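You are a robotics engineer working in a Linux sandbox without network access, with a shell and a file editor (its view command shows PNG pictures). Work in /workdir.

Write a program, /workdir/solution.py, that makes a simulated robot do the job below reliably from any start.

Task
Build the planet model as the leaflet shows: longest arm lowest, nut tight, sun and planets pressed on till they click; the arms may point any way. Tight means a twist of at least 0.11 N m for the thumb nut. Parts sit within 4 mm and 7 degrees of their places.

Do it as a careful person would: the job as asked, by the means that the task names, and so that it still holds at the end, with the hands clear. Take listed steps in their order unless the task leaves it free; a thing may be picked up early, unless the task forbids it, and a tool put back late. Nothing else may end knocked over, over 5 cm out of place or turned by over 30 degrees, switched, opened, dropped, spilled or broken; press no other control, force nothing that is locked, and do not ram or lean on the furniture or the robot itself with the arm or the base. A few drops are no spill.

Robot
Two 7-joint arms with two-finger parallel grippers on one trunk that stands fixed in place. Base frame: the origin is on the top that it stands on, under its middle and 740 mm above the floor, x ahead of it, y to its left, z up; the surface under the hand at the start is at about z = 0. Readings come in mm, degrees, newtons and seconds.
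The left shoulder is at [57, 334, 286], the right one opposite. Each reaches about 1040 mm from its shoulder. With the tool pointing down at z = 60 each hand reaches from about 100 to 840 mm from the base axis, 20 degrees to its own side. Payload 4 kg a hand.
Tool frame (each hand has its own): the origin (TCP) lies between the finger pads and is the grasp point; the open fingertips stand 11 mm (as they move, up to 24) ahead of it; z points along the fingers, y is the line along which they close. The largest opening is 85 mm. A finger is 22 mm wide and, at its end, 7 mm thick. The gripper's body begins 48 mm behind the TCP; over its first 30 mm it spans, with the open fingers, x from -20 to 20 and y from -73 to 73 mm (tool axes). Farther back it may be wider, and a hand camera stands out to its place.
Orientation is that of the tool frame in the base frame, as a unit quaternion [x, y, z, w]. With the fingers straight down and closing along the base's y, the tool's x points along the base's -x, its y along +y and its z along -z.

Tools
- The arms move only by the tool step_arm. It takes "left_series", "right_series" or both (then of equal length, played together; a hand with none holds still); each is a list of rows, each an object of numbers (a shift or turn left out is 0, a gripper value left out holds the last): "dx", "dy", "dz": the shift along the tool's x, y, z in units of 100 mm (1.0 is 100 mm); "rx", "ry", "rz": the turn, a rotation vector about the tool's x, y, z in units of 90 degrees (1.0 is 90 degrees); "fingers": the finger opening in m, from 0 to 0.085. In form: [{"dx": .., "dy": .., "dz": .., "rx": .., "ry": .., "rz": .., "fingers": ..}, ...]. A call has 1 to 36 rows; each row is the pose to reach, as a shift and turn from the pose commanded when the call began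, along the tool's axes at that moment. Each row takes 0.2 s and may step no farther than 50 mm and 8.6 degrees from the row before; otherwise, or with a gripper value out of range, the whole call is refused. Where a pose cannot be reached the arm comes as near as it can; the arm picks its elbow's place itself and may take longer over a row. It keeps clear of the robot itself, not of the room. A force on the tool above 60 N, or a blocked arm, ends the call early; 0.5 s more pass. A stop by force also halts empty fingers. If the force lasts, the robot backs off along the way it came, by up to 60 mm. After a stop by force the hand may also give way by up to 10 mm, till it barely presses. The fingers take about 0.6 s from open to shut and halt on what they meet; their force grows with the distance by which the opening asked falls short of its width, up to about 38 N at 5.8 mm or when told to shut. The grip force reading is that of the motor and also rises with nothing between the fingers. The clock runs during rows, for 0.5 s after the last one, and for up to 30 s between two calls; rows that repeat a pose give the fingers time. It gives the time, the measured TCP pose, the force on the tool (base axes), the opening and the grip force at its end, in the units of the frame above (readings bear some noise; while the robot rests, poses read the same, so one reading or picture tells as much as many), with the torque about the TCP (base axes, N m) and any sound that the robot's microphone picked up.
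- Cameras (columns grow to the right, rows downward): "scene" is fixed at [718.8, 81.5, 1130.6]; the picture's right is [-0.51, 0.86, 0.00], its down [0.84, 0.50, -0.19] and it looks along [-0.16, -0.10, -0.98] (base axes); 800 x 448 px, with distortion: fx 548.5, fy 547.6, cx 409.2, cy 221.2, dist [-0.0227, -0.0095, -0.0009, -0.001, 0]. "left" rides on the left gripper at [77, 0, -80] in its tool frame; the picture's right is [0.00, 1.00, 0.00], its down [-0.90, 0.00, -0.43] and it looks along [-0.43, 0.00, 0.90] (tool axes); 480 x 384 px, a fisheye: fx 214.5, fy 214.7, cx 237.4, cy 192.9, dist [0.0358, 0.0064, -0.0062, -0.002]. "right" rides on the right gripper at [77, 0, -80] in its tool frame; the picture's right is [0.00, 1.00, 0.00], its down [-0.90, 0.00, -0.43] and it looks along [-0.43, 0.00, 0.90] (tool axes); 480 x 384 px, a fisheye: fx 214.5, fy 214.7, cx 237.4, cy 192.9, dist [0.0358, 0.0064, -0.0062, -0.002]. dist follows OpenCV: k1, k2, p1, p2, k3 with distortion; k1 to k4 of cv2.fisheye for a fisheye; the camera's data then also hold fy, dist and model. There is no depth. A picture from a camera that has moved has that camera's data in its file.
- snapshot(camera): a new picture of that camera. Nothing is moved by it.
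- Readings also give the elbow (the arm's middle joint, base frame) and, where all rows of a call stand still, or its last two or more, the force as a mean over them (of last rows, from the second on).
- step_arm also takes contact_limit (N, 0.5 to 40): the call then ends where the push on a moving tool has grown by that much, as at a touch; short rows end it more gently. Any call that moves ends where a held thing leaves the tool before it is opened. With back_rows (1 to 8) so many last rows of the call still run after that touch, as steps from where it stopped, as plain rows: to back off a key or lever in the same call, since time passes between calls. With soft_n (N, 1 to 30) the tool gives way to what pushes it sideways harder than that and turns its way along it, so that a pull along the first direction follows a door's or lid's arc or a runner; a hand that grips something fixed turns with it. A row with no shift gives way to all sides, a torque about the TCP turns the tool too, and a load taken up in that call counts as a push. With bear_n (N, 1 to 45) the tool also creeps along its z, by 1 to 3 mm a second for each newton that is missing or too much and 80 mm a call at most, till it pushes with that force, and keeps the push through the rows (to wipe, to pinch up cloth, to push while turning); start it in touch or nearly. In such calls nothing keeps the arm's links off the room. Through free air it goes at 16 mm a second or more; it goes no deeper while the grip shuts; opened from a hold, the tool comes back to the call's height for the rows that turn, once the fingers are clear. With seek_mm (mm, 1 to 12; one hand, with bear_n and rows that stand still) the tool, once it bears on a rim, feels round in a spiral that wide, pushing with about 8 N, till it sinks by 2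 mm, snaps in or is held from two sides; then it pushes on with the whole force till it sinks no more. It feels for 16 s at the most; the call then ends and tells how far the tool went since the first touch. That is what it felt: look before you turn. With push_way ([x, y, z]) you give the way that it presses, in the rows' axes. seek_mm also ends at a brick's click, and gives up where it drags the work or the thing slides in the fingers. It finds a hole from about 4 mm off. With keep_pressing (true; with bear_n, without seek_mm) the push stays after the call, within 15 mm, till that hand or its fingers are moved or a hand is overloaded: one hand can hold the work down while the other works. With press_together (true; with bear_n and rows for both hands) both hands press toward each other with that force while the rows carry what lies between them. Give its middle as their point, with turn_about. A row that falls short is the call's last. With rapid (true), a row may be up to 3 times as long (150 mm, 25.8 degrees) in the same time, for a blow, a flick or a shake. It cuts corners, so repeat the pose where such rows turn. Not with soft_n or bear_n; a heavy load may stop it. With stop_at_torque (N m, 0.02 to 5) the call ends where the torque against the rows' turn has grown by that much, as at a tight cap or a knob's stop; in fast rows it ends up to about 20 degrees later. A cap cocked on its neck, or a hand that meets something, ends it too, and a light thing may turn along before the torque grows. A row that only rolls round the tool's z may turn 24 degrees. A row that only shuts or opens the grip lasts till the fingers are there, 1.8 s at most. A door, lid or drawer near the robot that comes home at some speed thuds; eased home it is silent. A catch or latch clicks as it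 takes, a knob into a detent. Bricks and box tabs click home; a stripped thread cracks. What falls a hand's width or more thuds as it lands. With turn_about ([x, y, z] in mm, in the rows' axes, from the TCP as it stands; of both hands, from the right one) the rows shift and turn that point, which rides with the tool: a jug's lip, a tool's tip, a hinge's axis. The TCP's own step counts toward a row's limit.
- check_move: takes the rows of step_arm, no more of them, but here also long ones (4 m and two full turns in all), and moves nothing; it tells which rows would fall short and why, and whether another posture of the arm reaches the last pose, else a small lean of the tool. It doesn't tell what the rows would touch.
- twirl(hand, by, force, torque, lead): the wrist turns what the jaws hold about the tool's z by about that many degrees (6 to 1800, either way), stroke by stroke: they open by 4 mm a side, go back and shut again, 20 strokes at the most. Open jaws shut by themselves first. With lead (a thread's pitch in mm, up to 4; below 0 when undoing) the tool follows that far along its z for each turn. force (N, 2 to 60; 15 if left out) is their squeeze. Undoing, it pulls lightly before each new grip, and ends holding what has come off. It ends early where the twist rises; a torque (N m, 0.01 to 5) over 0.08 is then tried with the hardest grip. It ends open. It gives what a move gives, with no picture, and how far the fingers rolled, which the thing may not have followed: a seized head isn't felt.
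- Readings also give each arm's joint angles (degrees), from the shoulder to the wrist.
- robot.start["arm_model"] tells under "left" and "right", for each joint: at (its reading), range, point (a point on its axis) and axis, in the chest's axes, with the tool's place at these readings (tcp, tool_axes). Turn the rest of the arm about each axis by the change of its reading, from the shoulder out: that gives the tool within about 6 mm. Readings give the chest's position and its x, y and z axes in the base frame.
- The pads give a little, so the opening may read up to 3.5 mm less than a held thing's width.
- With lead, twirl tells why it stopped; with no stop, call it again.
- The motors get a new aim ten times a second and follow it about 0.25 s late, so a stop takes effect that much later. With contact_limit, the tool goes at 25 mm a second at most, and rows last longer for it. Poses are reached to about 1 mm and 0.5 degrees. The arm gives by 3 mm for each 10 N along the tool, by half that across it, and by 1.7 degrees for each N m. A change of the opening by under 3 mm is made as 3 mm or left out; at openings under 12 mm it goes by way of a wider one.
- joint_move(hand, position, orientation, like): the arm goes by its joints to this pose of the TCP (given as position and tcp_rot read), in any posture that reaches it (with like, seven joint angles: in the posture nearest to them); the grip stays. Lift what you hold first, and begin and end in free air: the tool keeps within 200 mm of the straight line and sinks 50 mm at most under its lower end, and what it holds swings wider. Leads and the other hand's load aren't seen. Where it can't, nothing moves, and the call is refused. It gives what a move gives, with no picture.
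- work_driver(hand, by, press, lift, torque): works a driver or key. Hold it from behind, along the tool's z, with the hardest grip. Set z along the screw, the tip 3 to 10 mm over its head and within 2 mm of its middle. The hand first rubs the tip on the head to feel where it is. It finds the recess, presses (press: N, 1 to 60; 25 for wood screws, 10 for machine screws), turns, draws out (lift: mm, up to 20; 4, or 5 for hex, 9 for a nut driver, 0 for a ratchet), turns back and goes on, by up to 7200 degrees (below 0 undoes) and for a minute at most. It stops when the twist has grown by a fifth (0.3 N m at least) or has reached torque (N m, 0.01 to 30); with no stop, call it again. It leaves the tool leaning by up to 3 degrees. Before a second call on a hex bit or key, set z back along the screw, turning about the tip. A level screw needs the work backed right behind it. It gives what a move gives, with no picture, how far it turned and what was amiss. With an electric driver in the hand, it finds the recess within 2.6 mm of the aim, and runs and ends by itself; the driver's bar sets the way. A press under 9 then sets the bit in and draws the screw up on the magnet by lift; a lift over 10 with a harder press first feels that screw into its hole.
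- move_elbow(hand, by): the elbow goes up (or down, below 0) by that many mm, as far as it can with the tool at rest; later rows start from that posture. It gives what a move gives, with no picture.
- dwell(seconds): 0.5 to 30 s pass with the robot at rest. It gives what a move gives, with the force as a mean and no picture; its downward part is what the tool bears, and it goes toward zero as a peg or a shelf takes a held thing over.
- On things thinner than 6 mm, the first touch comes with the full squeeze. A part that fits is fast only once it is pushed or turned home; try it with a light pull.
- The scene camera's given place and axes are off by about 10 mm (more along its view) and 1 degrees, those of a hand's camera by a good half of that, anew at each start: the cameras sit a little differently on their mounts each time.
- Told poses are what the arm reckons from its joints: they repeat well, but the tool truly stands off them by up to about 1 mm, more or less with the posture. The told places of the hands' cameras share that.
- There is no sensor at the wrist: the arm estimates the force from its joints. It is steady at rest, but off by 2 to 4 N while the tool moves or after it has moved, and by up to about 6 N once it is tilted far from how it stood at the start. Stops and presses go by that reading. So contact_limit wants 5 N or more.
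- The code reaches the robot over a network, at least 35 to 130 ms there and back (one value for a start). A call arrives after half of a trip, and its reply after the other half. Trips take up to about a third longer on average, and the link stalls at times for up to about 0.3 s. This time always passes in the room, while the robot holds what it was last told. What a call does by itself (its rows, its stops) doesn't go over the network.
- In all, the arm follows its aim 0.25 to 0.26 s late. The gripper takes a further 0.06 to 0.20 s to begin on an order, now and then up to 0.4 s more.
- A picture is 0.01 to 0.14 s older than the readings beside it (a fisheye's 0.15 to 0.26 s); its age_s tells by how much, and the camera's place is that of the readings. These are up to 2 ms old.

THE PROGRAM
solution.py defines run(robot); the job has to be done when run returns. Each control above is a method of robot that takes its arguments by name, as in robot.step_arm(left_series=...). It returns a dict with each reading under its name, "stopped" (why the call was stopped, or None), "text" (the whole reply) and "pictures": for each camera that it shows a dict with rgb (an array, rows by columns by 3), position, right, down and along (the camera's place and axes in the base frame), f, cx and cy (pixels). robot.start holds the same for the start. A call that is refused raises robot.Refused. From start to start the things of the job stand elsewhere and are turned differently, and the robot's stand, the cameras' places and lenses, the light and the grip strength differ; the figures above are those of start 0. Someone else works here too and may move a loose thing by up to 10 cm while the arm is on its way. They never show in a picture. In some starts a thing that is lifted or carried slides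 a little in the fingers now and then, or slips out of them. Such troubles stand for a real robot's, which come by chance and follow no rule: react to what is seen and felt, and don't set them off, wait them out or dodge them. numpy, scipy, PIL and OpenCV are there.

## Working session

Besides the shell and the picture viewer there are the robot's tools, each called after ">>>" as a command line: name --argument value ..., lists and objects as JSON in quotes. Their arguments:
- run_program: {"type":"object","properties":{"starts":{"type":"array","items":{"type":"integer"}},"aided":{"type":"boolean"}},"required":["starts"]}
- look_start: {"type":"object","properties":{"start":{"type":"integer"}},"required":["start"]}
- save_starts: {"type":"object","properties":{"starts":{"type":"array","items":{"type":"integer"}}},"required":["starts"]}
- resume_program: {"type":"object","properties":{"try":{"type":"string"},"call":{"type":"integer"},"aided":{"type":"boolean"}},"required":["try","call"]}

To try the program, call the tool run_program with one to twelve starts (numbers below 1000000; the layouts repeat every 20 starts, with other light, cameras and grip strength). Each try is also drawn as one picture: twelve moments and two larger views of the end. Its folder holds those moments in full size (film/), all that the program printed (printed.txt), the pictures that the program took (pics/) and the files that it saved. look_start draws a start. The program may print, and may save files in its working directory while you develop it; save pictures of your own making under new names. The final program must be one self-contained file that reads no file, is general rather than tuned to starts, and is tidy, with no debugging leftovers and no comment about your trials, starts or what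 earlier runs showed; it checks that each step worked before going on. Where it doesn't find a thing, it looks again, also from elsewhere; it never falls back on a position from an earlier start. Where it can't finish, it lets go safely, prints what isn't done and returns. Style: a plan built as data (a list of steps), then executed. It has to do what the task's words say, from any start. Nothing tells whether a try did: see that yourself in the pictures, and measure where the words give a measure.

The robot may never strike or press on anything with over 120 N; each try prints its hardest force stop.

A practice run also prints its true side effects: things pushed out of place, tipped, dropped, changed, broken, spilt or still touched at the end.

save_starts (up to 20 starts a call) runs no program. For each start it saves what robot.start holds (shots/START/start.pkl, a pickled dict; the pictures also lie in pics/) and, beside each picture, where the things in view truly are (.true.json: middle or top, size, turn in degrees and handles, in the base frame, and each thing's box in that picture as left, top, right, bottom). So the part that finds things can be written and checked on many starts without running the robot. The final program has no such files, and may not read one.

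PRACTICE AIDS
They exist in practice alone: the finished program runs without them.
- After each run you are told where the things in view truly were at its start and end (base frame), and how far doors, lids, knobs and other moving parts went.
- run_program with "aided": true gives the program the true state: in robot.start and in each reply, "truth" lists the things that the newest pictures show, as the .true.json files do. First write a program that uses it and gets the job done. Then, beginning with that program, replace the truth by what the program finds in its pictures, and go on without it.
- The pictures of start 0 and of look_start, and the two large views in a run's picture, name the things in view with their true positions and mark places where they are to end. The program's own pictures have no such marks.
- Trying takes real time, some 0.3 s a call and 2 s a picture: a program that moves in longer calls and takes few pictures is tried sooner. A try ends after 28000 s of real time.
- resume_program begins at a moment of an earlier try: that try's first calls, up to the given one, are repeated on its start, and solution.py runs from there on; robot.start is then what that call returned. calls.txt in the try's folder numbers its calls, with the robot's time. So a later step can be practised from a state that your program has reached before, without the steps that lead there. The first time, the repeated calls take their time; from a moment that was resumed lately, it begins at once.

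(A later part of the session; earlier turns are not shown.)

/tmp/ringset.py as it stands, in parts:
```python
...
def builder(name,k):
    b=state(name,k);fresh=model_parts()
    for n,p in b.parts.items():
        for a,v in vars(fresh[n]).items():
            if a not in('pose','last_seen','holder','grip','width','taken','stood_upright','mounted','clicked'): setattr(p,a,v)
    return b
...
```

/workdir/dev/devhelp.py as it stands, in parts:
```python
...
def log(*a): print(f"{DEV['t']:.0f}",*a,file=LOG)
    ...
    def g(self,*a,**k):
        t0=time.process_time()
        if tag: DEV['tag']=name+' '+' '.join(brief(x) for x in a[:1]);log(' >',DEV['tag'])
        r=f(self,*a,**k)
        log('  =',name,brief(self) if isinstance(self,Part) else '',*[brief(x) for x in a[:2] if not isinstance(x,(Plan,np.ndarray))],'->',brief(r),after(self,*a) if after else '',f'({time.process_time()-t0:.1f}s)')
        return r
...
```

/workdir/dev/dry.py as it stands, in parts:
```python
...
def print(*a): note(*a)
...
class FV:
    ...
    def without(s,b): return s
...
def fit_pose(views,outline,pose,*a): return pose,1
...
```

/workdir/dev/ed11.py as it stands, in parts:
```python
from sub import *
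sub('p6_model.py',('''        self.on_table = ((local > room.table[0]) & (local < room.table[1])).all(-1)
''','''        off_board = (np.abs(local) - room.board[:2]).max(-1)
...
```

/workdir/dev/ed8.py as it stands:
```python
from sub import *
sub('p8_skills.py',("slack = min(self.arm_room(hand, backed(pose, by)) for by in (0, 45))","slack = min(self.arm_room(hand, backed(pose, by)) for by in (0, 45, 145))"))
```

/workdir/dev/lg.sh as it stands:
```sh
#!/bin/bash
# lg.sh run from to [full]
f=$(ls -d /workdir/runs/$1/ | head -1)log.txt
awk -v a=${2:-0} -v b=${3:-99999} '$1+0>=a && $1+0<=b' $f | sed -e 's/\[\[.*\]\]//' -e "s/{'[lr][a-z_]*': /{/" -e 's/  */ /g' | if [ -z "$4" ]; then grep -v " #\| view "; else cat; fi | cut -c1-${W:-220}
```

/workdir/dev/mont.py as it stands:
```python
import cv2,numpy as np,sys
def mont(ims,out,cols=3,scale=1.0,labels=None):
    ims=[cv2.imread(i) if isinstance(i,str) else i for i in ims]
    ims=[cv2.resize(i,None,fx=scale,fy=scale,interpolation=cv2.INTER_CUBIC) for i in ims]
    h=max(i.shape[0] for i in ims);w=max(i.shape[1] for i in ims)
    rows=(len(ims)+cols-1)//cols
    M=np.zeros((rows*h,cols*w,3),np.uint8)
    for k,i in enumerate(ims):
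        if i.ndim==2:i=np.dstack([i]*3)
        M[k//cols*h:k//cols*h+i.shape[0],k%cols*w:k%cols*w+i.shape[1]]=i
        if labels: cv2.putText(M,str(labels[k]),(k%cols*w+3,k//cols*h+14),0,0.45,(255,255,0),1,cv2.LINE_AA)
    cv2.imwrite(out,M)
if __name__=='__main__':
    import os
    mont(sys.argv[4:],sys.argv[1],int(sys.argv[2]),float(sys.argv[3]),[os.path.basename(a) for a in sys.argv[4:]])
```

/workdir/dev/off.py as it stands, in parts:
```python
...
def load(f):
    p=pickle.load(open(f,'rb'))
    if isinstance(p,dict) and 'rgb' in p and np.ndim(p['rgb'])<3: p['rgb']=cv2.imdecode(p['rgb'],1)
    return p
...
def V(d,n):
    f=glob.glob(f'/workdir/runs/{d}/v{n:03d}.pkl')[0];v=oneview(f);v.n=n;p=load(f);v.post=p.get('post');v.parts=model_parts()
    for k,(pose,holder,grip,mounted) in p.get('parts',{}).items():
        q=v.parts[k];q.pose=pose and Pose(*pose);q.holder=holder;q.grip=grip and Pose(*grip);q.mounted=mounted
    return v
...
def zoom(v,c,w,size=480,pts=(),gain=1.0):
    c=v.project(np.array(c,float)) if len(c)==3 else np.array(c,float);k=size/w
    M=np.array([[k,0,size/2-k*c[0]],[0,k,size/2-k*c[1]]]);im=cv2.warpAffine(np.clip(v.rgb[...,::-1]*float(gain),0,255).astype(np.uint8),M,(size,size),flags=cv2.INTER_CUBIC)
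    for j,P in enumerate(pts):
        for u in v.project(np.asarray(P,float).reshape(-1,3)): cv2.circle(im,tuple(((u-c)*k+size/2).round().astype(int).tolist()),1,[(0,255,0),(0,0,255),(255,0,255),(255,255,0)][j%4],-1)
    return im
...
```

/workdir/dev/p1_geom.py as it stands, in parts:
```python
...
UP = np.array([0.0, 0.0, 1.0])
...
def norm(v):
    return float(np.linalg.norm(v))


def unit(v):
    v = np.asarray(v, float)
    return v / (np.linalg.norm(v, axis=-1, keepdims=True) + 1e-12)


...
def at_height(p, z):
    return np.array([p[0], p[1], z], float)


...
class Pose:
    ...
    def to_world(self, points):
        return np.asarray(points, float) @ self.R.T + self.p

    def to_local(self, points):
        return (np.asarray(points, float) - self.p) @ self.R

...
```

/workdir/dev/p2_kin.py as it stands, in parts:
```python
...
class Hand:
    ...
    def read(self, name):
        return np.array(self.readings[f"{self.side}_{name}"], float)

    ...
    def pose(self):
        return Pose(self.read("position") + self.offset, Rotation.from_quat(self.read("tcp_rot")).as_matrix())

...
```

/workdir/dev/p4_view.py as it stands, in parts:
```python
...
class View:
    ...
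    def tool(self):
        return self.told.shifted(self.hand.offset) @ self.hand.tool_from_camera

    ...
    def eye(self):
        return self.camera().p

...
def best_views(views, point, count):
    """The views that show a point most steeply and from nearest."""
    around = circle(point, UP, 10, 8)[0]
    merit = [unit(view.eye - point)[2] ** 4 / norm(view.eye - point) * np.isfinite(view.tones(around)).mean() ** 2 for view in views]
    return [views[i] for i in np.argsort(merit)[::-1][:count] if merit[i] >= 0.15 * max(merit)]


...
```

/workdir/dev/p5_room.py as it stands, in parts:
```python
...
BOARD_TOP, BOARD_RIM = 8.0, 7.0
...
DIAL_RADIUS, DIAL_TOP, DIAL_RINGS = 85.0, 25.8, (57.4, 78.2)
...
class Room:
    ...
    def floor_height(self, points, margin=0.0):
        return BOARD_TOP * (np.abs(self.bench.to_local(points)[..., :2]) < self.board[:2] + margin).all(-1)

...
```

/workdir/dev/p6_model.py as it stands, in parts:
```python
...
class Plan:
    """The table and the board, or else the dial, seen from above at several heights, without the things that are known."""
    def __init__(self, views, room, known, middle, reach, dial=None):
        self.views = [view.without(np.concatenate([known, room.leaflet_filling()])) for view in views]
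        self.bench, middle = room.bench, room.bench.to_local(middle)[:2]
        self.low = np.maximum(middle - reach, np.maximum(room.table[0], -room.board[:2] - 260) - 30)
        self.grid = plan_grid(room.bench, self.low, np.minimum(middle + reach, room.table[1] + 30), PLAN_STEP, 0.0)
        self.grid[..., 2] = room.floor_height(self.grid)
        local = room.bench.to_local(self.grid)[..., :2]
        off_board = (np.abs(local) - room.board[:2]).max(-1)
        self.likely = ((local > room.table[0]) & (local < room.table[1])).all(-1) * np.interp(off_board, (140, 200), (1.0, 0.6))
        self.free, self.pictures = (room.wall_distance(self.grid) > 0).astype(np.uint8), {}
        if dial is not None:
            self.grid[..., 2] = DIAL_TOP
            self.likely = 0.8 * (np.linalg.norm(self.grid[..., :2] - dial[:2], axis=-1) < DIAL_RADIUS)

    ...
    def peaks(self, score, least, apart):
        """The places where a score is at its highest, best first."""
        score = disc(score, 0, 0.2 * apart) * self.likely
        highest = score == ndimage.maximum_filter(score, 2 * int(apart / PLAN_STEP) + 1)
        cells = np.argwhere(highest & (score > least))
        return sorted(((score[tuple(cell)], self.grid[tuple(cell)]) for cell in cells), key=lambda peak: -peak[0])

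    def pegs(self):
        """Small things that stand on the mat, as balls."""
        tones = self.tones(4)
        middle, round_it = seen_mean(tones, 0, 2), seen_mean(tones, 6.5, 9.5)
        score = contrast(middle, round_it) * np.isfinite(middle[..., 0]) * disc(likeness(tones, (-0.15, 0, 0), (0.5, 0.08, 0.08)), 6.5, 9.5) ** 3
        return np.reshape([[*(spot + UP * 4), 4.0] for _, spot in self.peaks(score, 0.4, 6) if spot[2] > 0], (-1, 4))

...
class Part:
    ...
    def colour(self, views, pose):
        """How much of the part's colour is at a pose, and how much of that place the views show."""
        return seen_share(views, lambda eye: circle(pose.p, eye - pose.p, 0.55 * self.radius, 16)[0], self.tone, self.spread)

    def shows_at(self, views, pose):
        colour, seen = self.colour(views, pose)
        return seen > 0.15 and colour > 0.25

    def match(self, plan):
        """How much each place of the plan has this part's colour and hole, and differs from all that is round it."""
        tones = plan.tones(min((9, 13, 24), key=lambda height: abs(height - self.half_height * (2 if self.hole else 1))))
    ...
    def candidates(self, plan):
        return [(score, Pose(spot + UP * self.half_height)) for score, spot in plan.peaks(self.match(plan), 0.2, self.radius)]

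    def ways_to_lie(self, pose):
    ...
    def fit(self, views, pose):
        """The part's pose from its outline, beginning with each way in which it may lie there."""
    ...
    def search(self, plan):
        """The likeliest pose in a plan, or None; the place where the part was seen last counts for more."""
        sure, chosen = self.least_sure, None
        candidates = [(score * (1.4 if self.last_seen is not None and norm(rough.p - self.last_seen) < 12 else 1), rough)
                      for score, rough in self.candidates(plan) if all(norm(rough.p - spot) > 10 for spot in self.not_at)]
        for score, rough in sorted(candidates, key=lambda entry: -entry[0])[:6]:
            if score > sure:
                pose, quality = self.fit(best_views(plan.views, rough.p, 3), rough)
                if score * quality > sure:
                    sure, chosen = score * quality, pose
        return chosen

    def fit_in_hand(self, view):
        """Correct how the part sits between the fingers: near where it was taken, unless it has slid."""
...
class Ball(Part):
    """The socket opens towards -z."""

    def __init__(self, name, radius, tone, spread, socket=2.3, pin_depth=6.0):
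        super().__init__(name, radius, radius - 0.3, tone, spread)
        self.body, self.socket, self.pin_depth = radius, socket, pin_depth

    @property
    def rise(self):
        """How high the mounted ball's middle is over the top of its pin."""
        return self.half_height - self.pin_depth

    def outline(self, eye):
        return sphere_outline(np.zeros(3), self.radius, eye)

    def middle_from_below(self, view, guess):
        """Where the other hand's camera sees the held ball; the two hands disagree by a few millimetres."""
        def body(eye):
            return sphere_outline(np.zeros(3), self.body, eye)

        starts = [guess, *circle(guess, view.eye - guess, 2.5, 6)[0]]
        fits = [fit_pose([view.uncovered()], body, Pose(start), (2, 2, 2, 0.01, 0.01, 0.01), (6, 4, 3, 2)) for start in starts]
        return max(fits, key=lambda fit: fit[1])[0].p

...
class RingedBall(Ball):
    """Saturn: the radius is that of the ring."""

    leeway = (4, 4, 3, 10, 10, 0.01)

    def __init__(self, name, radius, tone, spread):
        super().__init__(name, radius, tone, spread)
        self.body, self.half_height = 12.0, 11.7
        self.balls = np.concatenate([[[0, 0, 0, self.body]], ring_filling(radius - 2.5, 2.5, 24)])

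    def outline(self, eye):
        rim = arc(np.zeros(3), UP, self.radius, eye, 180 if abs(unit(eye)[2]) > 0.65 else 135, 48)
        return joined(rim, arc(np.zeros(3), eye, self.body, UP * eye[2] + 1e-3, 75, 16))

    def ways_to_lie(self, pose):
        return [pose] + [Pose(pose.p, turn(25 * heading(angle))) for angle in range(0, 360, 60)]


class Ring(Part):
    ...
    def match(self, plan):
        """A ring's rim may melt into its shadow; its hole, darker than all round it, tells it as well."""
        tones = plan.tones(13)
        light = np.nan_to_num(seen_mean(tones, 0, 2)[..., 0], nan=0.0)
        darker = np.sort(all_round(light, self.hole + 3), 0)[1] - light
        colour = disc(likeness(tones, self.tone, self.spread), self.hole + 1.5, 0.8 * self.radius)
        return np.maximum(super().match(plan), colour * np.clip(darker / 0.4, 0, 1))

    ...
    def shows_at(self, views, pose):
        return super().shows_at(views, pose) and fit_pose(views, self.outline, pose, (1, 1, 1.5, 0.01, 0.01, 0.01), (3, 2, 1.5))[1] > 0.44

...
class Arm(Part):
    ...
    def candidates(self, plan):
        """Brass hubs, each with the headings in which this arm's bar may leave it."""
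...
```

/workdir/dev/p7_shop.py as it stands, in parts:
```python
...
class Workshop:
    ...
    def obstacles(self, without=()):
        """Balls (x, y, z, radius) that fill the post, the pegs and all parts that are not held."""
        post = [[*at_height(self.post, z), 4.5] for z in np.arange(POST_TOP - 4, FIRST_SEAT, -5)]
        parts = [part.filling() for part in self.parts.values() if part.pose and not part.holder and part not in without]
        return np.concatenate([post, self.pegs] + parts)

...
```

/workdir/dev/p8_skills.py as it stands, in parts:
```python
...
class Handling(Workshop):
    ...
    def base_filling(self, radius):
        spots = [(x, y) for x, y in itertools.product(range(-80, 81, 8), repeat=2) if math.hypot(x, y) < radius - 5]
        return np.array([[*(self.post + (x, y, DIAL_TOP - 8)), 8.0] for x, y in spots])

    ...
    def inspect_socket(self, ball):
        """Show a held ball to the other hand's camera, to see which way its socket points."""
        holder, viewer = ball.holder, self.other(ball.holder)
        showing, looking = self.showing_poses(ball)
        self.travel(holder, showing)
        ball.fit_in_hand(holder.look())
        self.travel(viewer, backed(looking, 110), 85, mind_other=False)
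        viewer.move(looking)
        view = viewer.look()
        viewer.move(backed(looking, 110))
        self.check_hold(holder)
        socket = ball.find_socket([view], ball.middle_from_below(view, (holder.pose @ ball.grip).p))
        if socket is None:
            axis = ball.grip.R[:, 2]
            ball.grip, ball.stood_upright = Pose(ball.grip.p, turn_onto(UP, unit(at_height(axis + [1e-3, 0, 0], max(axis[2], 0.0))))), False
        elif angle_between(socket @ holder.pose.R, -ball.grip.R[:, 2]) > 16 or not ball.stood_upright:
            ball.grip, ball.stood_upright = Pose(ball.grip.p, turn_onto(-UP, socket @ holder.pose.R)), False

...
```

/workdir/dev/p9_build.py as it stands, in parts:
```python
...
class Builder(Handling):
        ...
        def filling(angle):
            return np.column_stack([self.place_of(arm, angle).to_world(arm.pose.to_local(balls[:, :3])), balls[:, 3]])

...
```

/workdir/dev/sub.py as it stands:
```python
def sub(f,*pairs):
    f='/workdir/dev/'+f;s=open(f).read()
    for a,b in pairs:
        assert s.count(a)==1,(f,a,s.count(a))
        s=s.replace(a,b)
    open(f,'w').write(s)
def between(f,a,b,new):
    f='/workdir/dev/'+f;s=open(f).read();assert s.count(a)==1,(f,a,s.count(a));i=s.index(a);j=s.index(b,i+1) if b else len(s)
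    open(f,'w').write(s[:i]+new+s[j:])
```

```bash
cd /workdir/dev; cat > /tmp/sa.py <<'E'
exec(open('/workdir/dev/off.py').read())
import re
pos=collections.defaultdict(list);neg=collections.defaultdict(list)
def masked(v,part,parts):
    above=[o.filling() for o in parts.values() if o.mounted and o.pose and o is not part and o.pose.p[2]>part.pose.p[2]+5]
    return v.without(np.concatenate(above+[np.zeros((1,4))]))
def q(part,views,pose):
    f,qq=fit_pose(views,part.outline,pose,(1.5,1.5,1.5,0.01,0.01,0.01),(5,3,2,1.5))
    return qq,norm(f.p-pose.p)
for f in sorted(glob.glob('/workdir/runs/03[35]_start*/log.txt')):
    name=f.split('/')[-2];L=open(f).read()
    for m in re.finditer(r'(\d+)\s+= shows_at (\w+) \[v(\d+)\] <\[(.*?)\] tilt.*? -> (\w+)',L):
        if m[2] in('collar','nut'): continue
        v=V(name,int(m[3]));b=v.parts[m[2]];b.pose=Pose(np.array(m[4].split(),float))
        w=masked(v,b,v.parts);c,s=b.colour([w],b.pose)
        pos[m[2]].append((round(q(b,[w],b.pose)[0],2),round(c,2),round(s,2),m[5][0],name[4:][5:]+'v'+m[3]))
        for o in v.parts.values():
            a=v.parts.get(o.name+' arm')
            if isinstance(o,Ball) and not o.mounted and a and a.mounted:
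                o.pose=Pose(a.pose.to_world(a.pin)+UP*o.rise)
                if unit(v.eye-o.pose.p)[2]<0.6: continue
                w=masked(v,o,v.parts);c,s=o.colour([w],o.pose)
                if s>0.15 and c>0.25: neg[o.name].append((round(q(o,[w],o.pose)[0],2),round(c,2),round(s,2),name[4:][5:]+'v'+m[3]))
for n in pos:
    P=sorted(pos[n]);print(n,len(P),'median',P[len(P)//2][0]);print('   pos',*[' '.join(map(str,x)) +' |' for x in P[:12]]);print('   neg',len(neg[n]),*[' '.join(map(str,x))+' |' for x in sorted(neg[n])[::-1][:6]])
E
OMP_NUM_THREADS=1 python3 /tmp/sa.py 2>&1 | tail -40
```

```text
Mercury 22 median 0.76
   pos 0.52 0.96 1.0 T 134v148 | 0.65 0.95 1.0 T 115v123 | 0.65 0.99 1.0 T 102v105 | 0.69 0.98 1.0 T 131v99 | 0.7 0.98 1.0 T 110v103 | 0.71 0.99 1.0 T 104v103 | 0.72 0.91 1.0 T 107v103 | 0.72 0.96 1.0 T 120v109 | 0.73 0.98 1.0 T 138v126 | 0.74 0.99 1.0 T 107v104 | 0.75 0.96 1.0 T 117v99 | 0.76 0.9 1.0 T 136v103 |
   neg 0
Venus 20 median 0.81
   pos 0.69 0.91 1.0 T 112v303 | 0.7 1.0 1.0 T 134v172 | 0.72 1.0 1.0 T 123v142 | 0.73 0.98 1.0 T 106v121 | 0.74 0.97 1.0 T 119v109 | 0.74 0.99 1.0 T 128v131 | 0.76 0.98 1.0 T 107v113 | 0.79 0.92 1.0 T 131v108 | 0.79 0.99 1.0 T 110v127 | 0.8 1.0 1.0 T 117v108 | 0.81 0.96 1.0 T 125v114 | 0.81 0.96 1.0 T 136v112 |
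   neg 17 0.61 0.42 1.0 138v126 | 0.54 0.31 1.0 131v99 | 0.45 0.48 1.0 104v103 | 0.44 0.48 1.0 117v99 | 0.43 0.69 1.0 125v105 | 0.42 0.31 1.0 112v284 |
Earth 20 median 0.84
   pos 0.59 0.97 1.0 T 138v159 | 0.68 0.93 1.0 T 117v117 | 0.7 0.92 1.0 T 123v151 | 0.7 0.94 1.0 T 110v136 | 0.71 0.85 1.0 T 136v121 | 0.73 0.94 1.0 T 121v181 | 0.76 0.94 1.0 T 134v201 | 0.77 0.96 1.0 T 125v123 | 0.81 0.86 1.0 T 104v121 | 0.83 0.96 1.0 T 128v160 | 0.84 0.86 1.0 T 112v334 | 0.84 0.87 1.0 T 107v122 |
   neg 1 0.25 0.39 1.0 121v163 |
Mars 23 median 0.86
   pos 0.15 0.16 1.0 F 125v133 | 0.28 0.0 1.0 F 125v137 | 0.31 0.02 1.0 F 125v136 | 0.71 0.99 1.0 T 102v142 | 0.72 0.99 1.0 T 136v130 | 0.74 0.99 1.0 T 110v145 | 0.79 1.0 1.0 T 123v160 | 0.81 0.99 1.0 T 119v127 | 0.82 0.99 1.0 T 117v126 | 0.86 0.98 1.0 T 104v130 | 0.86 0.99 1.0 T 106v139 | 0.86 0.99 1.0 T 138v168 |
   neg 0
Jupiter 21 median 0.91
   pos 0.63 0.93 1.0 T 131v162 | 0.65 0.96 1.0 T 120v145 | 0.78 0.93 1.0 T 112v352 | 0.79 0.95 1.0 T 123v169 | 0.83 0.94 1.0 T 138v177 | 0.85 0.93 1.0 T 138v178 | 0.85 0.94 1.0 T 115v159 | 0.89 0.9 1.0 T 129v172 | 0.89 0.98 1.0 T 136v154 | 0.9 0.93 1.0 T 134v219 | 0.91 0.97 1.0 T 102v151 | 0.92 0.85 1.0 T 125v172 |
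   neg 0
Saturn 41 median 0.65
   pos 0.04 0.08 1.0 F 125v181 | 0.11 0.3 1.0 T 125v214 | 0.13 0.28 1.0 T 125v194 | 0.14 0.29 1.0 T 125v187 | 0.15 0.28 1.0 T 125v219 | 0.16 0.27 1.0 T 125v197 | 0.16 0.28 1.0 T 125v204 | 0.16 0.3 1.0 T 125v189 | 0.17 0.26 1.0 T 125v199 | 0.17 0.3 1.0 T 125v202 | 0.17 0.3 1.0 T 125v207 | 0.17 0.3 1.0 T 125v209 |
   neg 6 0.28 0.33 0.19 129v154 | 0.18 0.37 0.62 136v121 | 0.18 0.26 0.62 106v130 | 0.09 0.27 0.31 123v142 | 0.08 0.38 0.19 110v127 | 0.08 0.25 1.0 138v178 |
Uranus 19 median 0.85
   pos 0.77 0.99 1.0 T 110v172 | 0.77 1.0 1.0 T 112v370 | 0.81 0.99 1.0 T 138v196 | 0.81 1.0 1.0 T 107v160 | 0.81 1.0 1.0 T 120v163 | 0.83 0.99 1.0 T 123v189 | 0.83 1.0 1.0 T 134v237 | 0.84 0.99 1.0 T 131v182 | 0.85 0.99 1.0 T 102v184 | 0.85 1.0 1.0 T 117v165 | 0.85 1.0 1.0 T 136v172 | 0.86 1.0 1.0 T 115v197 |
   neg 0
Neptune 27 median 0.93
   pos 0.75 0.99 1.0 T 102v195 | 0.84 1.0 1.0 T 120v172 | 0.85 1.0 1.0 T 119v163 | 0.86 1.0 1.0 T 123v198 | 0.88 1.0 1.0 T 104v168 | 0.88 1.0 1.0 T 134v266 | 0.89 1.0 1.0 T 117v174 | 0.89 1.0 1.0 T 121v226 | 0.9 1.0 1.0 T 102v193 | 0.91 1.0 1.0 T 131v191 | 0.92 1.0 1.0 T 104v166 | 0.92 1.0 1.0 T 106v195 |
   neg 0
sun 19 median 0.94
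   pos 0.84 0.95 1.0 T 106v204 | 0.85 0.94 1.0 T 123v209 | 0.86 0.93 1.0 T 107v178 | 0.91 0.94 1.0 T 102v204 | 0.92 0.93 1.0 T 113v229 | 0.92 0.93 1.0 T 120v183 | 0.93 0.94 1.0 T 128v273 | 0.93 0.94 1.0 T 131v200 | 0.94 0.96 1.0 T 121v237 | 0.94 0.96 1.0 T 136v190 | 0.95 0.93 1.0 T 110v190 | 0.95 0.95 1.0 T 112v388 |
   neg 0
```

```bash
cd /workdir/dev; cat >> /tmp/sa.py <<'E'
print([x for x in sorted(pos['Saturn']) if not x[4].startswith('125')])
print(sorted((round(x[0]*x[1],2),n) for n in neg for x in neg[n])[-6:])
print(sorted((round(x[0]*x[1],2),n,x[4]) for n in pos for x in pos[n] if not x[4].startswith('125'))[:8])
E
OMP_NUM_THREADS=1 python3 /tmp/sa.py 2>&1 | tail -3
```

```text
[(np.float64(0.55), np.float64(0.88), np.float64(1.0), 'T', '134v228'), (np.float64(0.64), np.float64(0.86), np.float64(1.0), 'T', '120v154'), (np.float64(0.64), np.float64(0.96), np.float64(1.0), 'T', '119v145'), (np.float64(0.65), np.float64(0.87), np.float64(1.0), 'T', '110v163'), (np.float64(0.65), np.float64(0.92), np.float64(1.0), 'T', '138v187'), (np.float64(0.68), np.float64(0.92), np.float64(1.0), 'T', '117v154'), (np.float64(0.69), np.float64(0.63), np.float64(1.0), 'T', '115v168'), (np.float64(0.69), np.float64(0.84), np.float64(1.0), 'T', '104v148'), (np.float64(0.69), np.float64(0.97), np.float64(1.0), 'T', '123v178'), (np.float64(0.7), np.float64(0.84), np.float64(1.0), 'T', '136v163'), (np.float64(0.7), np.float64(0.96), np.float64(1.0), 'T', '123v180'), (np.float64(0.71), np.float64(0.76), np.float64(1.0), 'T', '117v156'), (np.float64(0.71), np.float64(0.85), np.float64(1.0), 'T', '106v157'), (np.float64(0.71), np.float64(0.98), np.float64(1.0), 'T', '131v171'), (np.float64(0.74), np.float64(0.96), np.float64(1.0), 'T', '113v190'), (np.float64(0.76), np.float64(0.89), np.float64(1.0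), 'T', '107v149'), (np.float64(0.79), np.float64(0.81), np.float64(1.0), 'T', '112v361'), (np.float64(0.79), np.float64(0.87), np.float64(1.0), 'T', '121v208'), (np.float64(0.8), np.float64(0.81), np.float64(1.0), 'T', '128v217'), (np.float64(0.82), np.float64(0.86), np.float64(1.0), 'T', '129v181'), (np.float64(0.82), np.float64(0.87), np.float64(1.0), 'T', '102v160'), (np.float64(0.88), np.float64(0.95), np.float64(1.0), 'T', '113v192'), (np.float64(0.91), np.float64(0.83), np.float64(1.0), 'T', '107v151'), (np.float64(0.92), np.float64(0.85), np.float64(1.0), 'T', '131v173')]
[(np.float64(0.21), 'Venus'), (np.float64(0.22), 'Venus'), (np.float64(0.24), 'Venus'), (np.float64(0.26), 'Venus'), (np.float64(0.28), 'Venus'), (np.float64(0.3), 'Venus')]
[(np.float64(0.43), 'Saturn', '115v168'), (np.float64(0.48), 'Saturn', '134v228'), (np.float64(0.5), 'Mercury', '134v148'), (np.float64(0.54), 'Saturn', '117v156'), (np.float64(0.55), 'Saturn', '120v154'), (np.float64(0.57), 'Earth', '138v159'), (np.float64(0.57), 'Saturn', '110v163'), (np.float64(0.58), 'Saturn', '104v148')]
```

```bash
cd /workdir/dev; python3 - <<'E'
import json
for s in (14,):
    T=json.load(open(f'/workdir/shots/{s}/pics/000_scene.true.json'))
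    for t in T['things']: print({k:t[k] for k in t if k in('name','centre','size','yaw','tilt')})
E
cat ../runs/035_start134/printed.txt; a=$(grep "STEP 11" ../runs/035_start134/log.txt | cut -d' ' -f1); ./lg.sh 035_start134 $a $((a+600)) | grep "search Merc\|= locate\|PRINT\|= pick\|choose_grasp" | cut -c1-200 | head -50; cat /tmp/ringset.py
```

```text
{'name': 'planet model base', 'centre': [467.0, 0.0, 74.0], 'size': [170.0, 170.0, 132.0], 'yaw': 45.0, 'tilt': 0}
{'name': 'planet arm', 'centre': [208.0, -116.0, 52.0], 'size': [236.0, 50.0, 88.0], 'yaw': 45.0, 'tilt': 0}
{'name': 'planet arm', 'centre': [273.0, -133.0, 47.0], 'size': [212.0, 50.0, 79.0], 'yaw': -135.0, 'tilt': 0}
{'name': 'planet arm', 'centre': [270.0, -217.0, 43.0], 'size': [181.0, 50.0, 70.0], 'yaw': 45.0, 'tilt': 0}
{'name': 'planet arm', 'centre': [378.0, -192.0, 38.0], 'size': [147.0, 50.0, 61.0], 'yaw': -135.0, 'tilt': 0}
{'name': 'planet arm', 'centre': [235.0, -369.0, 34.0], 'size': [123.0, 50.0, 52.0], 'yaw': -140.0, 'tilt': 0}
{'name': 'planet arm', 'centre': [494.0, 208.0, 29.0], 'size': [104.0, 50.0, 42.0], 'yaw': 30.0, 'tilt': 0}
{'name': 'planet arm', 'centre': [606.0, 282.0, 25.0], 'size': [85.0, 50.0, 33.0], 'yaw': 45.0, 'tilt': 0}
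{'name': 'planet arm', 'centre': [423.0, -283.0, 21.0], 'size': [67.0, 50.0, 24.0], 'yaw': 139.0, 'tilt': 16}
{'name': 'brass collar', 'centre': [654.0, -32.0, 14.0], 'size': [22.0, 22.0, 12.0], 'yaw': 57.0, 'tilt': 0}
{'name': 'model neptune ball', 'centre': [520.0, 365.0, 10.0], 'size': [21.0, 21.0, 20.0], 'yaw': -159.0, 'tilt': 0}
{'name': 'model uranus ball', 'centre': [610.0, 52.0, 18.0], 'size': [21.0, 21.0, 20.0], 'yaw': -123.0, 'tilt': 0}
{'name': 'model saturn ball', 'centre': [606.0, 169.0, 20.0], 'size': [40.0, 40.0, 24.0], 'yaw': 45.0, 'tilt': 0}
{'name': 'model jupiter ball', 'centre': [566.0, 90.0, 23.0], 'size': [31.0, 31.0, 30.0], 'yaw': -31.0, 'tilt': 0}
{'name': 'model mars ball', 'centre': [684.0, 291.0, 15.0], 'size': [16.0, 16.0, 15.0], 'yaw': 14.0, 'tilt': 0}
{'name': 'model earth ball', 'centre': [391.0, 154.0, 9.0], 'size': [19.0, 19.0, 18.0], 'yaw': -144.0, 'tilt': 153}
971   there is no room to take Mercury
1037   there is no room to take Mercury
1114   there is no room to take Mercury
1179   there is no room to take Mercury
1249   there is no room to take Mercury
1313   there is no room to take Mercury
2653   Neptune has been moved
3109 end 1987 calls 278 views
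915 PRINT done: tighten the nut
915 = choose_grasp Mercury -> [60.60 left <[816.5 221.1 26.4] tilt160@45 x@45> 14.60] (1.8s)
929 search Mercury scores 0.62 0.52 0.47 q 0.43 0.28 0.28 0.34 0.34 0.58 <[814.7 219.2 9.2] tilt0@-60 x@0>
929 = locate Mercury -> [v99 v100] <[814.7 219.2 9.2] tilt0@0 x@0> (2.4s)
929 = choose_grasp Mercury -> None (2.6s)
929 = choose_grasp Mercury -> None (2.5s)
942 = choose_grasp Mercury -> None (2.6s)
942 = choose_grasp Mercury -> None (2.5s)
942 = choose_grasp Mercury -> None (2.4s)
942 = choose_grasp Mercury -> None (2.5s)
942 = choose_grasp Mercury -> None (2.3s)
942 = choose_grasp Mercury -> None (2.3s)
942 = choose_grasp Mercury -> None (2.5s)
942 = choose_grasp Mercury -> None (2.5s)
942 = choose_grasp Mercury -> [55.73 left <[810.8 220.2 31.8] tilt170@-15 x@-15> 14.60] (2.2s)
971 search Mercury scores 0.57 0.50 0.48 q 0.44 0.33 0.30 0.30 0.28 0.37 <[818. 218.8 8.1] tilt0@-3 x@-0>
971 = locate Mercury -> [v103 v104] <[818. 218.8 8.1] tilt0@0 x@0> (2.8s)
971 = choose_grasp Mercury -> None (2.8s)
971 = choose_grasp Mercury -> None (2.7s)
971 PRINT there is no room to take Mercury
982 = choose_grasp Mercury -> [55.52 left <[817. 218.8 31.2] tilt170@0 x@0> 14.60] (1.9s)
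992 search Mercury scores 0.63 0.50 0.44 q 0.49 0.29 0.32 <[815.2 219.4 8.1] tilt0@-160 x@-0>
992 = locate Mercury -> [v105 v106] <[815.2 219.4 8.1] tilt0@0 x@0> (2.4s)
992 = choose_grasp Mercury -> None (2.8s)
992 = choose_grasp Mercury -> None (2.6s)
1007 = choose_grasp Mercury -> None (2.7s)
1007 = choose_grasp Mercury -> None (2.7s)
1007 = choose_grasp Mercury -> None (2.6s)
1007 = choose_grasp Mercury -> None (2.5s)
1007 = choose_grasp Mercury -> None (2.6s)
1007 = choose_grasp Mercury -> None (2.5s)
1007 = choose_grasp Mercury -> None (2.5s)
1007 = choose_grasp Mercury -> None (2.4s)
1007 = choose_grasp Mercury -> [60.02 left <[814.2 219.7 31.3] tilt170@-15 x@-15> 14.60] (1.9s)
1037 search Mercury scores 0.58 0.52 0.49 q 0.40 0.30 0.32 0.29 0.30 0.35 <[814.3 219.7 7.9] tilt0@-67 x@-0>
1037 = locate Mercury -> [v109 v110] <[814.3 219.7 7.9] tilt111@-59 x@43> (2.4s)
1037 = choose_grasp Mercury -> None (2.4s)
1037 = choose_grasp Mercury -> None (2.4s)
1037 PRINT there is no room to take Mercury
1051 = choose_grasp Mercury -> [204.30 left <[816. 218.7 31.5] tilt170@-30 x@150> 14.60] (2.4s)
1067 search Mercury scores 0.58 0.50 0.45 q 0.48 0.23 0.50 0.32 0.30 <[816. 220.2 7.2] tilt0@-65 x@0>
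1067 = locate Mercury -> [v111 v112] <[816. 220.2 7.2] tilt64@-59 x@16> (3.0s)
1067 = choose_grasp Mercury -> None (2.4s)
1067 = choose_grasp Mercury -> None (2.4s)
1082 = choose_grasp Mercury -> None (2.7s)
1082 = choose_grasp Mercury -> None (2.6s)
1082 = choose_grasp Mercury -> None (2.4s)
1082 = choose_grasp Mercury -> None (2.6s)
1082 = choose_grasp Mercury -> None (2.4s)
1082 = choose_grasp Mercury -> None (2.5s)
exec(open('/workdir/dev/off.py').read())
import re
def cases(part):
    out=[]
    for d in sorted(glob.glob('/workdir/runs/03[123]_start*')):
        name=os.path.basename(d)
        if not os.path.exists(d+'/log.txt'): continue
        L=open(d+'/log.txt').read();k=9 if part=='nut' else 8
        if not os.path.exists(d+f'/state{k}.pkl'): continue
        for m in list(re.finditer(r'> locate %s\n(?:(?! > ).)*?view (\d+).*?view (\d+)'%part,L,re.S))[:1]:
            out.append((name,k,int(m[1]),int(m[2])))
    return out
def builder(name,k):
    b=state(name,k);fresh=model_parts()
    for n,p in b.parts.items():
        for a,v in vars(fresh[n]).items():
            if a not in('pose','last_seen','holder','grip','width','taken','stood_upright','mounted','clicked'): setattr(p,a,v)
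    return b
def trial(name,k,views,part,middle,reach):
    b=builder(name,k);p=b.parts[part];was=p.pose;p.pose=None
    plan=Plan(views,b.room,np.concatenate([b.obstacles(),b.base_filling(DIAL_RADIUS)]),was.p if middle is None else middle,reach)
    out=[]
    for score,rough in p.candidates(plan)[:3]:
        pose,q=p.fit(best_views(plan.views,rough.p,3),rough)
        out.append('%.2f*%.2f d%.0f/%.1f z%.1f t%.0f'%(score,q,norm((rough.p-was.p)[:2]),norm((pose.p-was.p)[:2]),pose.p[2],angle_between(pose.R[:,2],UP)))
    return ' | '.join(out)
if __name__=='__main__':
    for part in sys.argv[1:]:
        for name,k,a,c in cases(part):
            t=time.time()
            try: print(part,name,trial(name,k,[V(name,a),V(name,c)],part,None,170),'(%.1fs)'%(time.time()-t))
            except Exception as e: print(name,'ERR',repr(e))
```

```bash
cd /workdir/dev; ./lg.sh 035_start134 1313 1480 | grep "search Merc\|= locate\|PRINT\|= pick\|choose_grasp\|fit_in" | cut -c1-200 | head -30; grep "search Mercury scores" ../runs/035_start134/log.txt | head -3; cat > /tmp/m1.py <<'E'
exec(open('/tmp/ringset.py').read().split("if __name__")[0])
d='035_start134'
ims=[]
P=np.array([816,219.5,15.])
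for n in (99,100,103,104,109,110):
    v=V(d,n);ims.append(zoom(v,P,60,400,gain=1.6))
cv2.imwrite('/tmp/m.png',np.vstack([np.hstack(ims[:3]),np.hstack(ims[3:])]))
b=builder(d,11);print(b.room.board,b.room.bench.to_local(P),b.room.table)
for n in (99,100,103,104,109,110): print(b.room.bench.to_local(V(d,n).eye).round())
E
OMP_NUM_THREADS=1 python3 /tmp/m1.py
```

```text
1313 search Mercury scores 0.59 0.49 0.49 q 0.47 0.31 0.26 0.32 0.35 0.30 <[813.6 221.1 2.7] tilt0@-97 x@0>
1313 = locate Mercury -> [v133 v134] <[813.6 221.1 7. ] tilt63@-59 x@16> (3.1s)
1313 = choose_grasp Mercury -> None (2.5s)
1313 = choose_grasp Mercury -> None (2.3s)
1313 PRINT there is no room to take Mercury
1326 = choose_grasp Mercury -> None (2.7s)
1341 search Mercury scores 0.67 0.52 0.52 q 0.48 0.33 0.26 0.35 0.29 0.34 <[814.5 219.4 10.7] tilt0@-3 x@0>
1341 = locate Mercury -> [v135 v136] <[814.5 219.4 10.7] tilt63@-59 x@16> (3.4s)
1341 = choose_grasp Mercury -> [146.12 left <[816.1 218.5 34.4] tilt170@-30 x@-30> 14.60] (2.2s)
1354 = pick Mercury -> None <[-6. 0. 22.5] tilt108@27 x@-50>14.4 (5.7s)
1363 = fit_in_hand Mercury v138 -> 0.83 <[-6.4 0. 21.8] tilt108@27 x@-50> (0.0s)
1380 = choose_grasp Mercury -> [11.85 right <[ 407.5 -207.1 33.8] tilt180@0 x@-19> 14.60] (0.6s)
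1410 = choose_grasp Mercury -> [11.59 right <[ 407.6 -207.6 33.8] tilt180@0 x@-22> 14.60] (0.0s)
1427 search Mercury scores 0.93 0.40 0.39 q 0.53 <[ 407.5 -210.3 11.9] tilt0@66 x@0>
1427 = locate Mercury -> [v140 v141] <[ 407.5 -210.3 15. ] tilt0@0 x@0> (0.6s)
1427 = choose_grasp Mercury -> [3.67 right <[ 407.5 -210.3 33.5] tilt180@0 x@15> 14.60] (0.4s)
1435 = pick Mercury -> None <[-0.4 0. 19.1] tilt180@-83 x@15>14.8 (1.1s)
1445 = fit_in_hand Mercury v143 -> 0.76 <[-0.1 -0. 19.8] tilt180@-83 x@15> (0.0s)
1477 = fit_in_hand Mercury v147 -> 0.80 <[-0. -0. 19.8] tilt180@-83 x@15> (0.0s)
156    search Mercury scores 0.57 0.42 0.42 q 0.48 0.21 0.39 0.38 0.47 0.36 <[816.9 221.5   5.7] tilt0@-47 x@-0>
929    search Mercury scores 0.62 0.52 0.47 q 0.43 0.28 0.28 0.34 0.34 0.58 <[814.7 219.2   9.2] tilt0@-60 x@0>
971    search Mercury scores 0.57 0.50 0.48 q 0.44 0.33 0.30 0.30 0.28 0.37 <[818.  218.8   8.1] tilt0@-3 x@-0>
[154.72465515 398.67648315   8.        ] [ 77.47357357 401.89553721  15.        ] [[-600.  -632.5]
 [ 222.5  625. ]]
[105. 353. 173.]
[ 27. 432. 172.]
[126. 371. 175.]
[ 35. 440. 175.]
[126. 372. 174.]
[ 37. 440. 174.]
```

View /tmp/m.png

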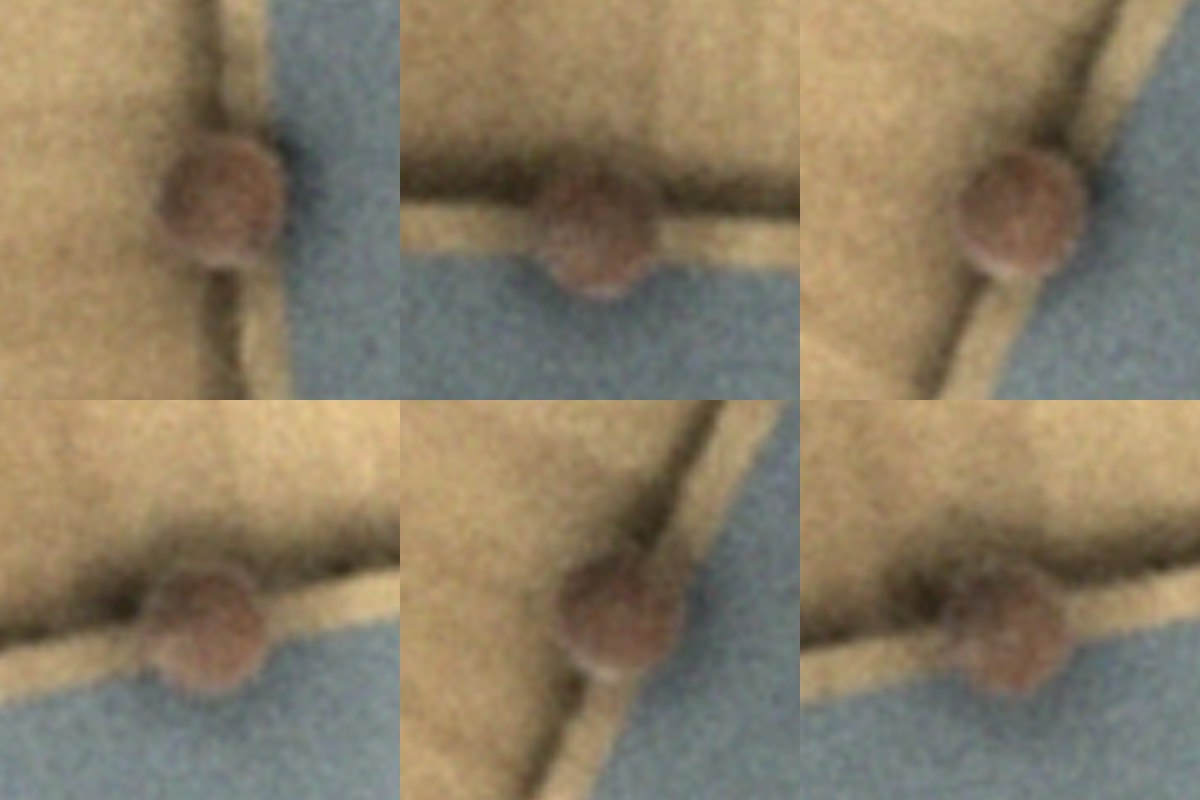

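```bash
cd /workdir/dev; cat > /tmp/m2.py <<'E'
exec(open('/tmp/ringset.py').read().split("if __name__")[0])
d='035_start134';L=open(f'/workdir/runs/{d}/log.txt').read()
for m in re.finditer(r'= locate  Mercury -> \[v(\d+) v(\d+)\]',L):
    b=builder(d,11);p=b.parts['Mercury'];was=p.pose;p.pose=None
    views=[V(d,int(m[1])),V(d,int(m[2]))]
    if norm(views[0].eye[:2]-was.p[:2])>200: continue
    plan=Plan(views,b.room,np.concatenate([b.obstacles(),b.base_filling(DIAL_RADIUS)]),was.p,170)
    out=[]
    for score,rough in p.candidates(plan)[:1]:
        for z in (7,15):
            pose,q=p.fit(best_views(plan.views,rough.p,3),Pose(at_height(rough.p,z)))
            out.append('%.2f*%.2f %s->%s'%(score,q,b.room.bench.to_local(rough.p).round(),b.room.bench.to_local(pose.p).round(1)))
    print(m[1],' | '.join(out))
E
OMP_NUM_THREADS=1 python3 /tmp/m2.py
```

```text
99 0.62*0.43 [ 78. 402.   7.]->[ 76.8 400.7   9.2] | 0.62*0.52 [ 78. 402.   7.]->[ 77.3 399.2  14.5]
103 0.56*0.50 [ 78. 401.   7.]->[ 77.2 399.1  13. ] | 0.56*0.63 [ 78. 401.   7.]->[ 77.3 398.5  16.1]
105 0.63*0.50 [ 78. 402.   7.]->[ 76.8 401.3   7.8] | 0.63*0.60 [ 78. 402.   7.]->[ 77.4 399.4  14.1]
109 0.59*0.34 [ 78. 402.   7.]->[ 76.8 402.7   5. ] | 0.59*0.49 [ 78. 402.   7.]->[ 77.8 399.3  13.5]
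111 0.57*0.49 [ 78. 402.   7.]->[ 77.  402.5   7.2] | 0.57*0.54 [ 78. 402.   7.]->[ 77.1 398.8  16.1]
115 0.63*0.49 [ 78. 402.   7.]->[ 77.2 401.8   6.9] | 0.63*0.59 [ 78. 402.   7.]->[ 77.4 399.4  14.3]
117 0.60*0.45 [ 79. 402.   7.]->[ 77.8 402.1   5.6] | 0.60*0.58 [ 79. 402.   7.]->[ 77.2 399.2  15.4]
121 0.60*0.47 [ 78. 402.   7.]->[ 76.4 402.8   6.9] | 0.60*0.51 [ 78. 402.   7.]->[ 77.1 399.8  14.4]
123 0.64*0.45 [ 79. 402.   7.]->[ 78.  402.    8.1] | 0.64*0.44 [ 79. 402.   7.]->[ 78.  401.9   8.3]
127 0.60*0.47 [ 76. 402.   7.]->[ 74.2 401.1   7. ] | 0.60*0.62 [ 76. 402.   7.]->[ 76.6 399.   14.8]
129 0.62*0.37 [ 78. 402.   7.]->[ 78.  401.6   7.3] | 0.62*0.50 [ 78. 402.   7.]->[ 77.1 399.2  14.7]
133 0.61*0.40 [ 78. 402.   7.]->[ 77.9 399.8  11.6] | 0.61*0.53 [ 78. 402.   7.]->[ 77.6 399.2  12.7]
135 0.66*0.48 [ 78. 402.   7.]->[ 76.4 400.8  10.6] | 0.66*0.65 [ 78. 402.   7.]->[ 77.2 398.7  16.5]
```

```bash
cd /workdir/dev; cat > ed12.py <<'E'
from sub import *
sub('p6_model.py',
('''        off_board = (np.abs(local) - room.board[:2]).max(-1)
''','''        off_board = (np.abs(local) - room.board[:2]).max(-1)
        self.room = room
'''),
('''    def pegs(self):''','''    def floors(self, spot):
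        """The heights on which a thing at this spot may rest: at the board's edge, the table and the board."""
        return {spot[2]} if spot[2] > BOARD_TOP else {self.room.floor_height(spot, margin) for margin in (-8, 8)}

    def pegs(self):'''),
('''        return [(score, Pose(spot + UP * self.half_height)) for score, spot in plan.peaks(self.match(plan), 0.2, self.radius)]
''','''        return [(score, Pose(at_height(spot, floor + self.half_height)))
                for score, spot in plan.peaks(self.match(plan), 0.2, self.radius) for floor in plan.floors(spot)]
'''),
("key=lambda entry: -entry[0])[:6]:","key=lambda entry: -entry[0])[:8]:"),
('''    def middle_from_below(''','''    def shows_at(self, views, pose):
        """The colour alone does not tell: the bar under a planet has it too."""
        colour, seen = self.colour(views, pose)
        return seen > 0.15 and colour * fit_pose(views, self.outline, pose, (1.5, 1.5, 1.5, 0.01, 0.01, 0.01), (5, 3, 2, 1.5))[1] > 0.33

    def middle_from_below('''),
('''    """The socket opens towards -z."""

''','''    """The socket opens towards -z."""

    socket_doubt = 16.0  # degrees by which the socket's direction may be misjudged

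'''),
('''    leeway = (4, 4, 3, 10, 10, 0.01)
''','''    leeway, leeway_in_hand, socket_doubt = (4, 4, 3, 10, 10, 0.01), (0.5, 0.15, 0.7, 0.01, 4, 0.01), 5.5
'''))
sub('p8_skills.py',("-ball.grip.R[:, 2]) > 16 or","-ball.grip.R[:, 2]) > ball.socket_doubt or"))
E
python3 ed12.py
cat > /tmp/n5.py <<'E'
exec(open('/workdir/dev/off.py').read())
import re
for f in sorted(glob.glob('/workdir/runs/03[35]_start*/log.txt')):
    name=f.split('/')[-2];L=open(f).read()
    for m in re.finditer(r'= pick  Saturn -> None <\[(.*?)\] tilt(\d+).*?>([\d.]+).*?fit_in_hand Saturn v(\d+).*?find_socket Saturn \[v(\d+)\] -> (\[.*?\]|None).*?fit_in_hand Saturn v(\d+)',L,re.S):
        taken=np.array(m[1].split(),float);v0=V(name,int(m[4]));s=v0.parts['Saturn'];R=s.grip.R
        sock=np.array(m[6][1:-1].split(),float)@v0.tool.R if m[6]!='None' else np.zeros(3)
        out=[]
        for lw in (0.01,4):
          s.leeway_in_hand=(0.5,0.15,0.7,0.01,lw,0.01);s.taken=taken;s.grip=Pose(taken,R);out.append('|')
          for n in (int(m[4]),int(m[7])):
            q=s.fit_in_hand(V(name,n));g=s.grip
            out.append('%s a%3.0f q%.2f'%((g.p-taken)[::2].round(1),np.degrees(-g.R[0,2]),q))
        print(name[9:],'sock',np.degrees(sock[:2]).round(),*out)
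E
OMP_NUM_THREADS=1 python3 /tmp/n5.py
```

```text
102 sock [ 3. -3.] | [-0.3 -0.3] a -0 q0.64 [0.3 0.2] a -0 q0.68 | [-0.2 -0.4] a  1 q0.68 [ 0.  -0.1] a  1 q0.75
104 sock [1. 1.] | [-0.3 -0.2] a -0 q0.69 [0.1 0.2] a -0 q0.66 | [-0.3 -0.4] a  2 q0.79 [-0. -0.] a  2 q0.74
106 sock [1. 1.] | [-1.3 -0.5] a -0 q0.63 [-0.6  0.4] a -0 q0.61 | [-0.3 -0.4] a -2 q0.70 [0.1 0.3] a -2 q0.79
107 sock [2. 1.] | [-1.3 -0.7] a  0 q0.79 [-1.  -0.2] a  0 q0.68 | [-1.4 -0.8] a  2 q0.83 [-1.  -0.2] a  1 q0.69
110 sock [2. 2.] | [-1.5 -0.5] a  0 q0.71 [-1.1  0.3] a  0 q0.64 | [-1.6 -0.5] a  2 q0.73 [-1.2  0.2] a  2 q0.69
112 sock [-9. -1.] | [0.4 0.4] a-10 q0.71 [0.1 0.3] a-10 q0.60 | [-0.1 -0.1] a -8 q0.83 [0.1 0.2] a -8 q0.60
113 sock [2. 1.] | [-0.4 -0.5] a  0 q0.63 [0.1 0.4] a  0 q0.60 | [-0.4 -0.6] a  1 q0.63 [0.2 0.3] a  2 q0.63
115 sock [30. -1.] | [-0.5 -0.6] a 30 q0.73 [-0.1 -0. ] a 30 q0.61 | [-0.4 -0.5] a 32 q0.75 [0.2 0.3] a 33 q0.72
117 sock [1. 1.] | [-0.6 -0.7] a -0 q0.55 [-0.  -0.3] a -0 q0.75 | [-0.5 -0.9] a  1 q0.64 [-0.4 -0.6] a  2 q0.79
117 sock [0. 1.] | [-0.3 -0.3] a -0 q0.62 [-0.2 -0. ] a -0 q0.69 | [-0.3 -0.4] a  0 q0.64 [-0.1 -0.1] a  1 q0.71
119 sock [ 2. -2.] | [-0.2  0. ] a -0 q0.64 [ 0.2 -0. ] a -0 q0.67 | [-0.2 -0.1] a  1 q0.65 [0.2 0.1] a -1 q0.71
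120 sock [1. 1.] | [-0.4 -0.5] a -0 q0.71 [0.3 0.1] a -0 q0.71 | [-0.4 -0.6] a  1 q0.72 [0.3 0.1] a -0 q0.70
121 sock [3. 1.] | [-0.6 -1. ] a  0 q0.68 [0.1 0.2] a  0 q0.76 | [-0.6 -1. ] a -1 q0.69 [0.  0.2] a -1 q0.80
123 sock [2. 0.] | [-0.4 -0.3] a  0 q0.56 [0.4 0.5] a  0 q0.64 | [-0.4 -0.5] a  2 q0.60 [0.4 0.5] a  0 q0.64
125 sock [7. 1.] | [-0.2  0.2] a  0 q0.65 [0.4 1. ] a  0 q0.66 | [-0.6 -0.8] a  6 q0.78 [0.1 0.2] a  6 q0.71
128 sock [3. 1.] | [-1.7 -1.8] a  0 q0.51 [-1.2 -0.8] a  0 q0.63 | [-1.1 -2.5] a  2 q0.49 [-0.6 -1.6] a  2 q0.68
129 sock [2. 1.] | [-1.2 -1.3] a  0 q0.81 [-0.7 -0.4] a  0 q0.77 | [-0.9 -1.7] a  2 q0.86 [-0.4 -0.8] a  2 q0.83
131 sock [ 1. -0.] | [0.1 0.1] a  0 q0.55 [0.4 0.3] a  0 q0.70 | [-0.2 -0.3] a  2 q0.70 [0.4 0.3] a  0 q0.73
134 sock [2. 2.] | [-0.7 -0.6] a  0 q0.63 [0.2 0.3] a  0 q0.65 | [-0.6 -0.8] a  3 q0.64 [0.2 0.2] a  1 q0.66
136 sock [3. 1.] | [-1.1 -1.1] a  0 q0.73 [-0.9  1.1] a  0 q0.76 | [-0.7 -1.8] a  2 q0.76 [-0.2  0.1] a  2 q0.79
138 sock [ 2. -0.] | [-0.3 -0. ] a  0 q0.67 [-0.  -0.1] a  0 q0.64 | [-0.1 -0.2] a  3 q0.72 [-0.1 -0.2] a  1 q0.67
```

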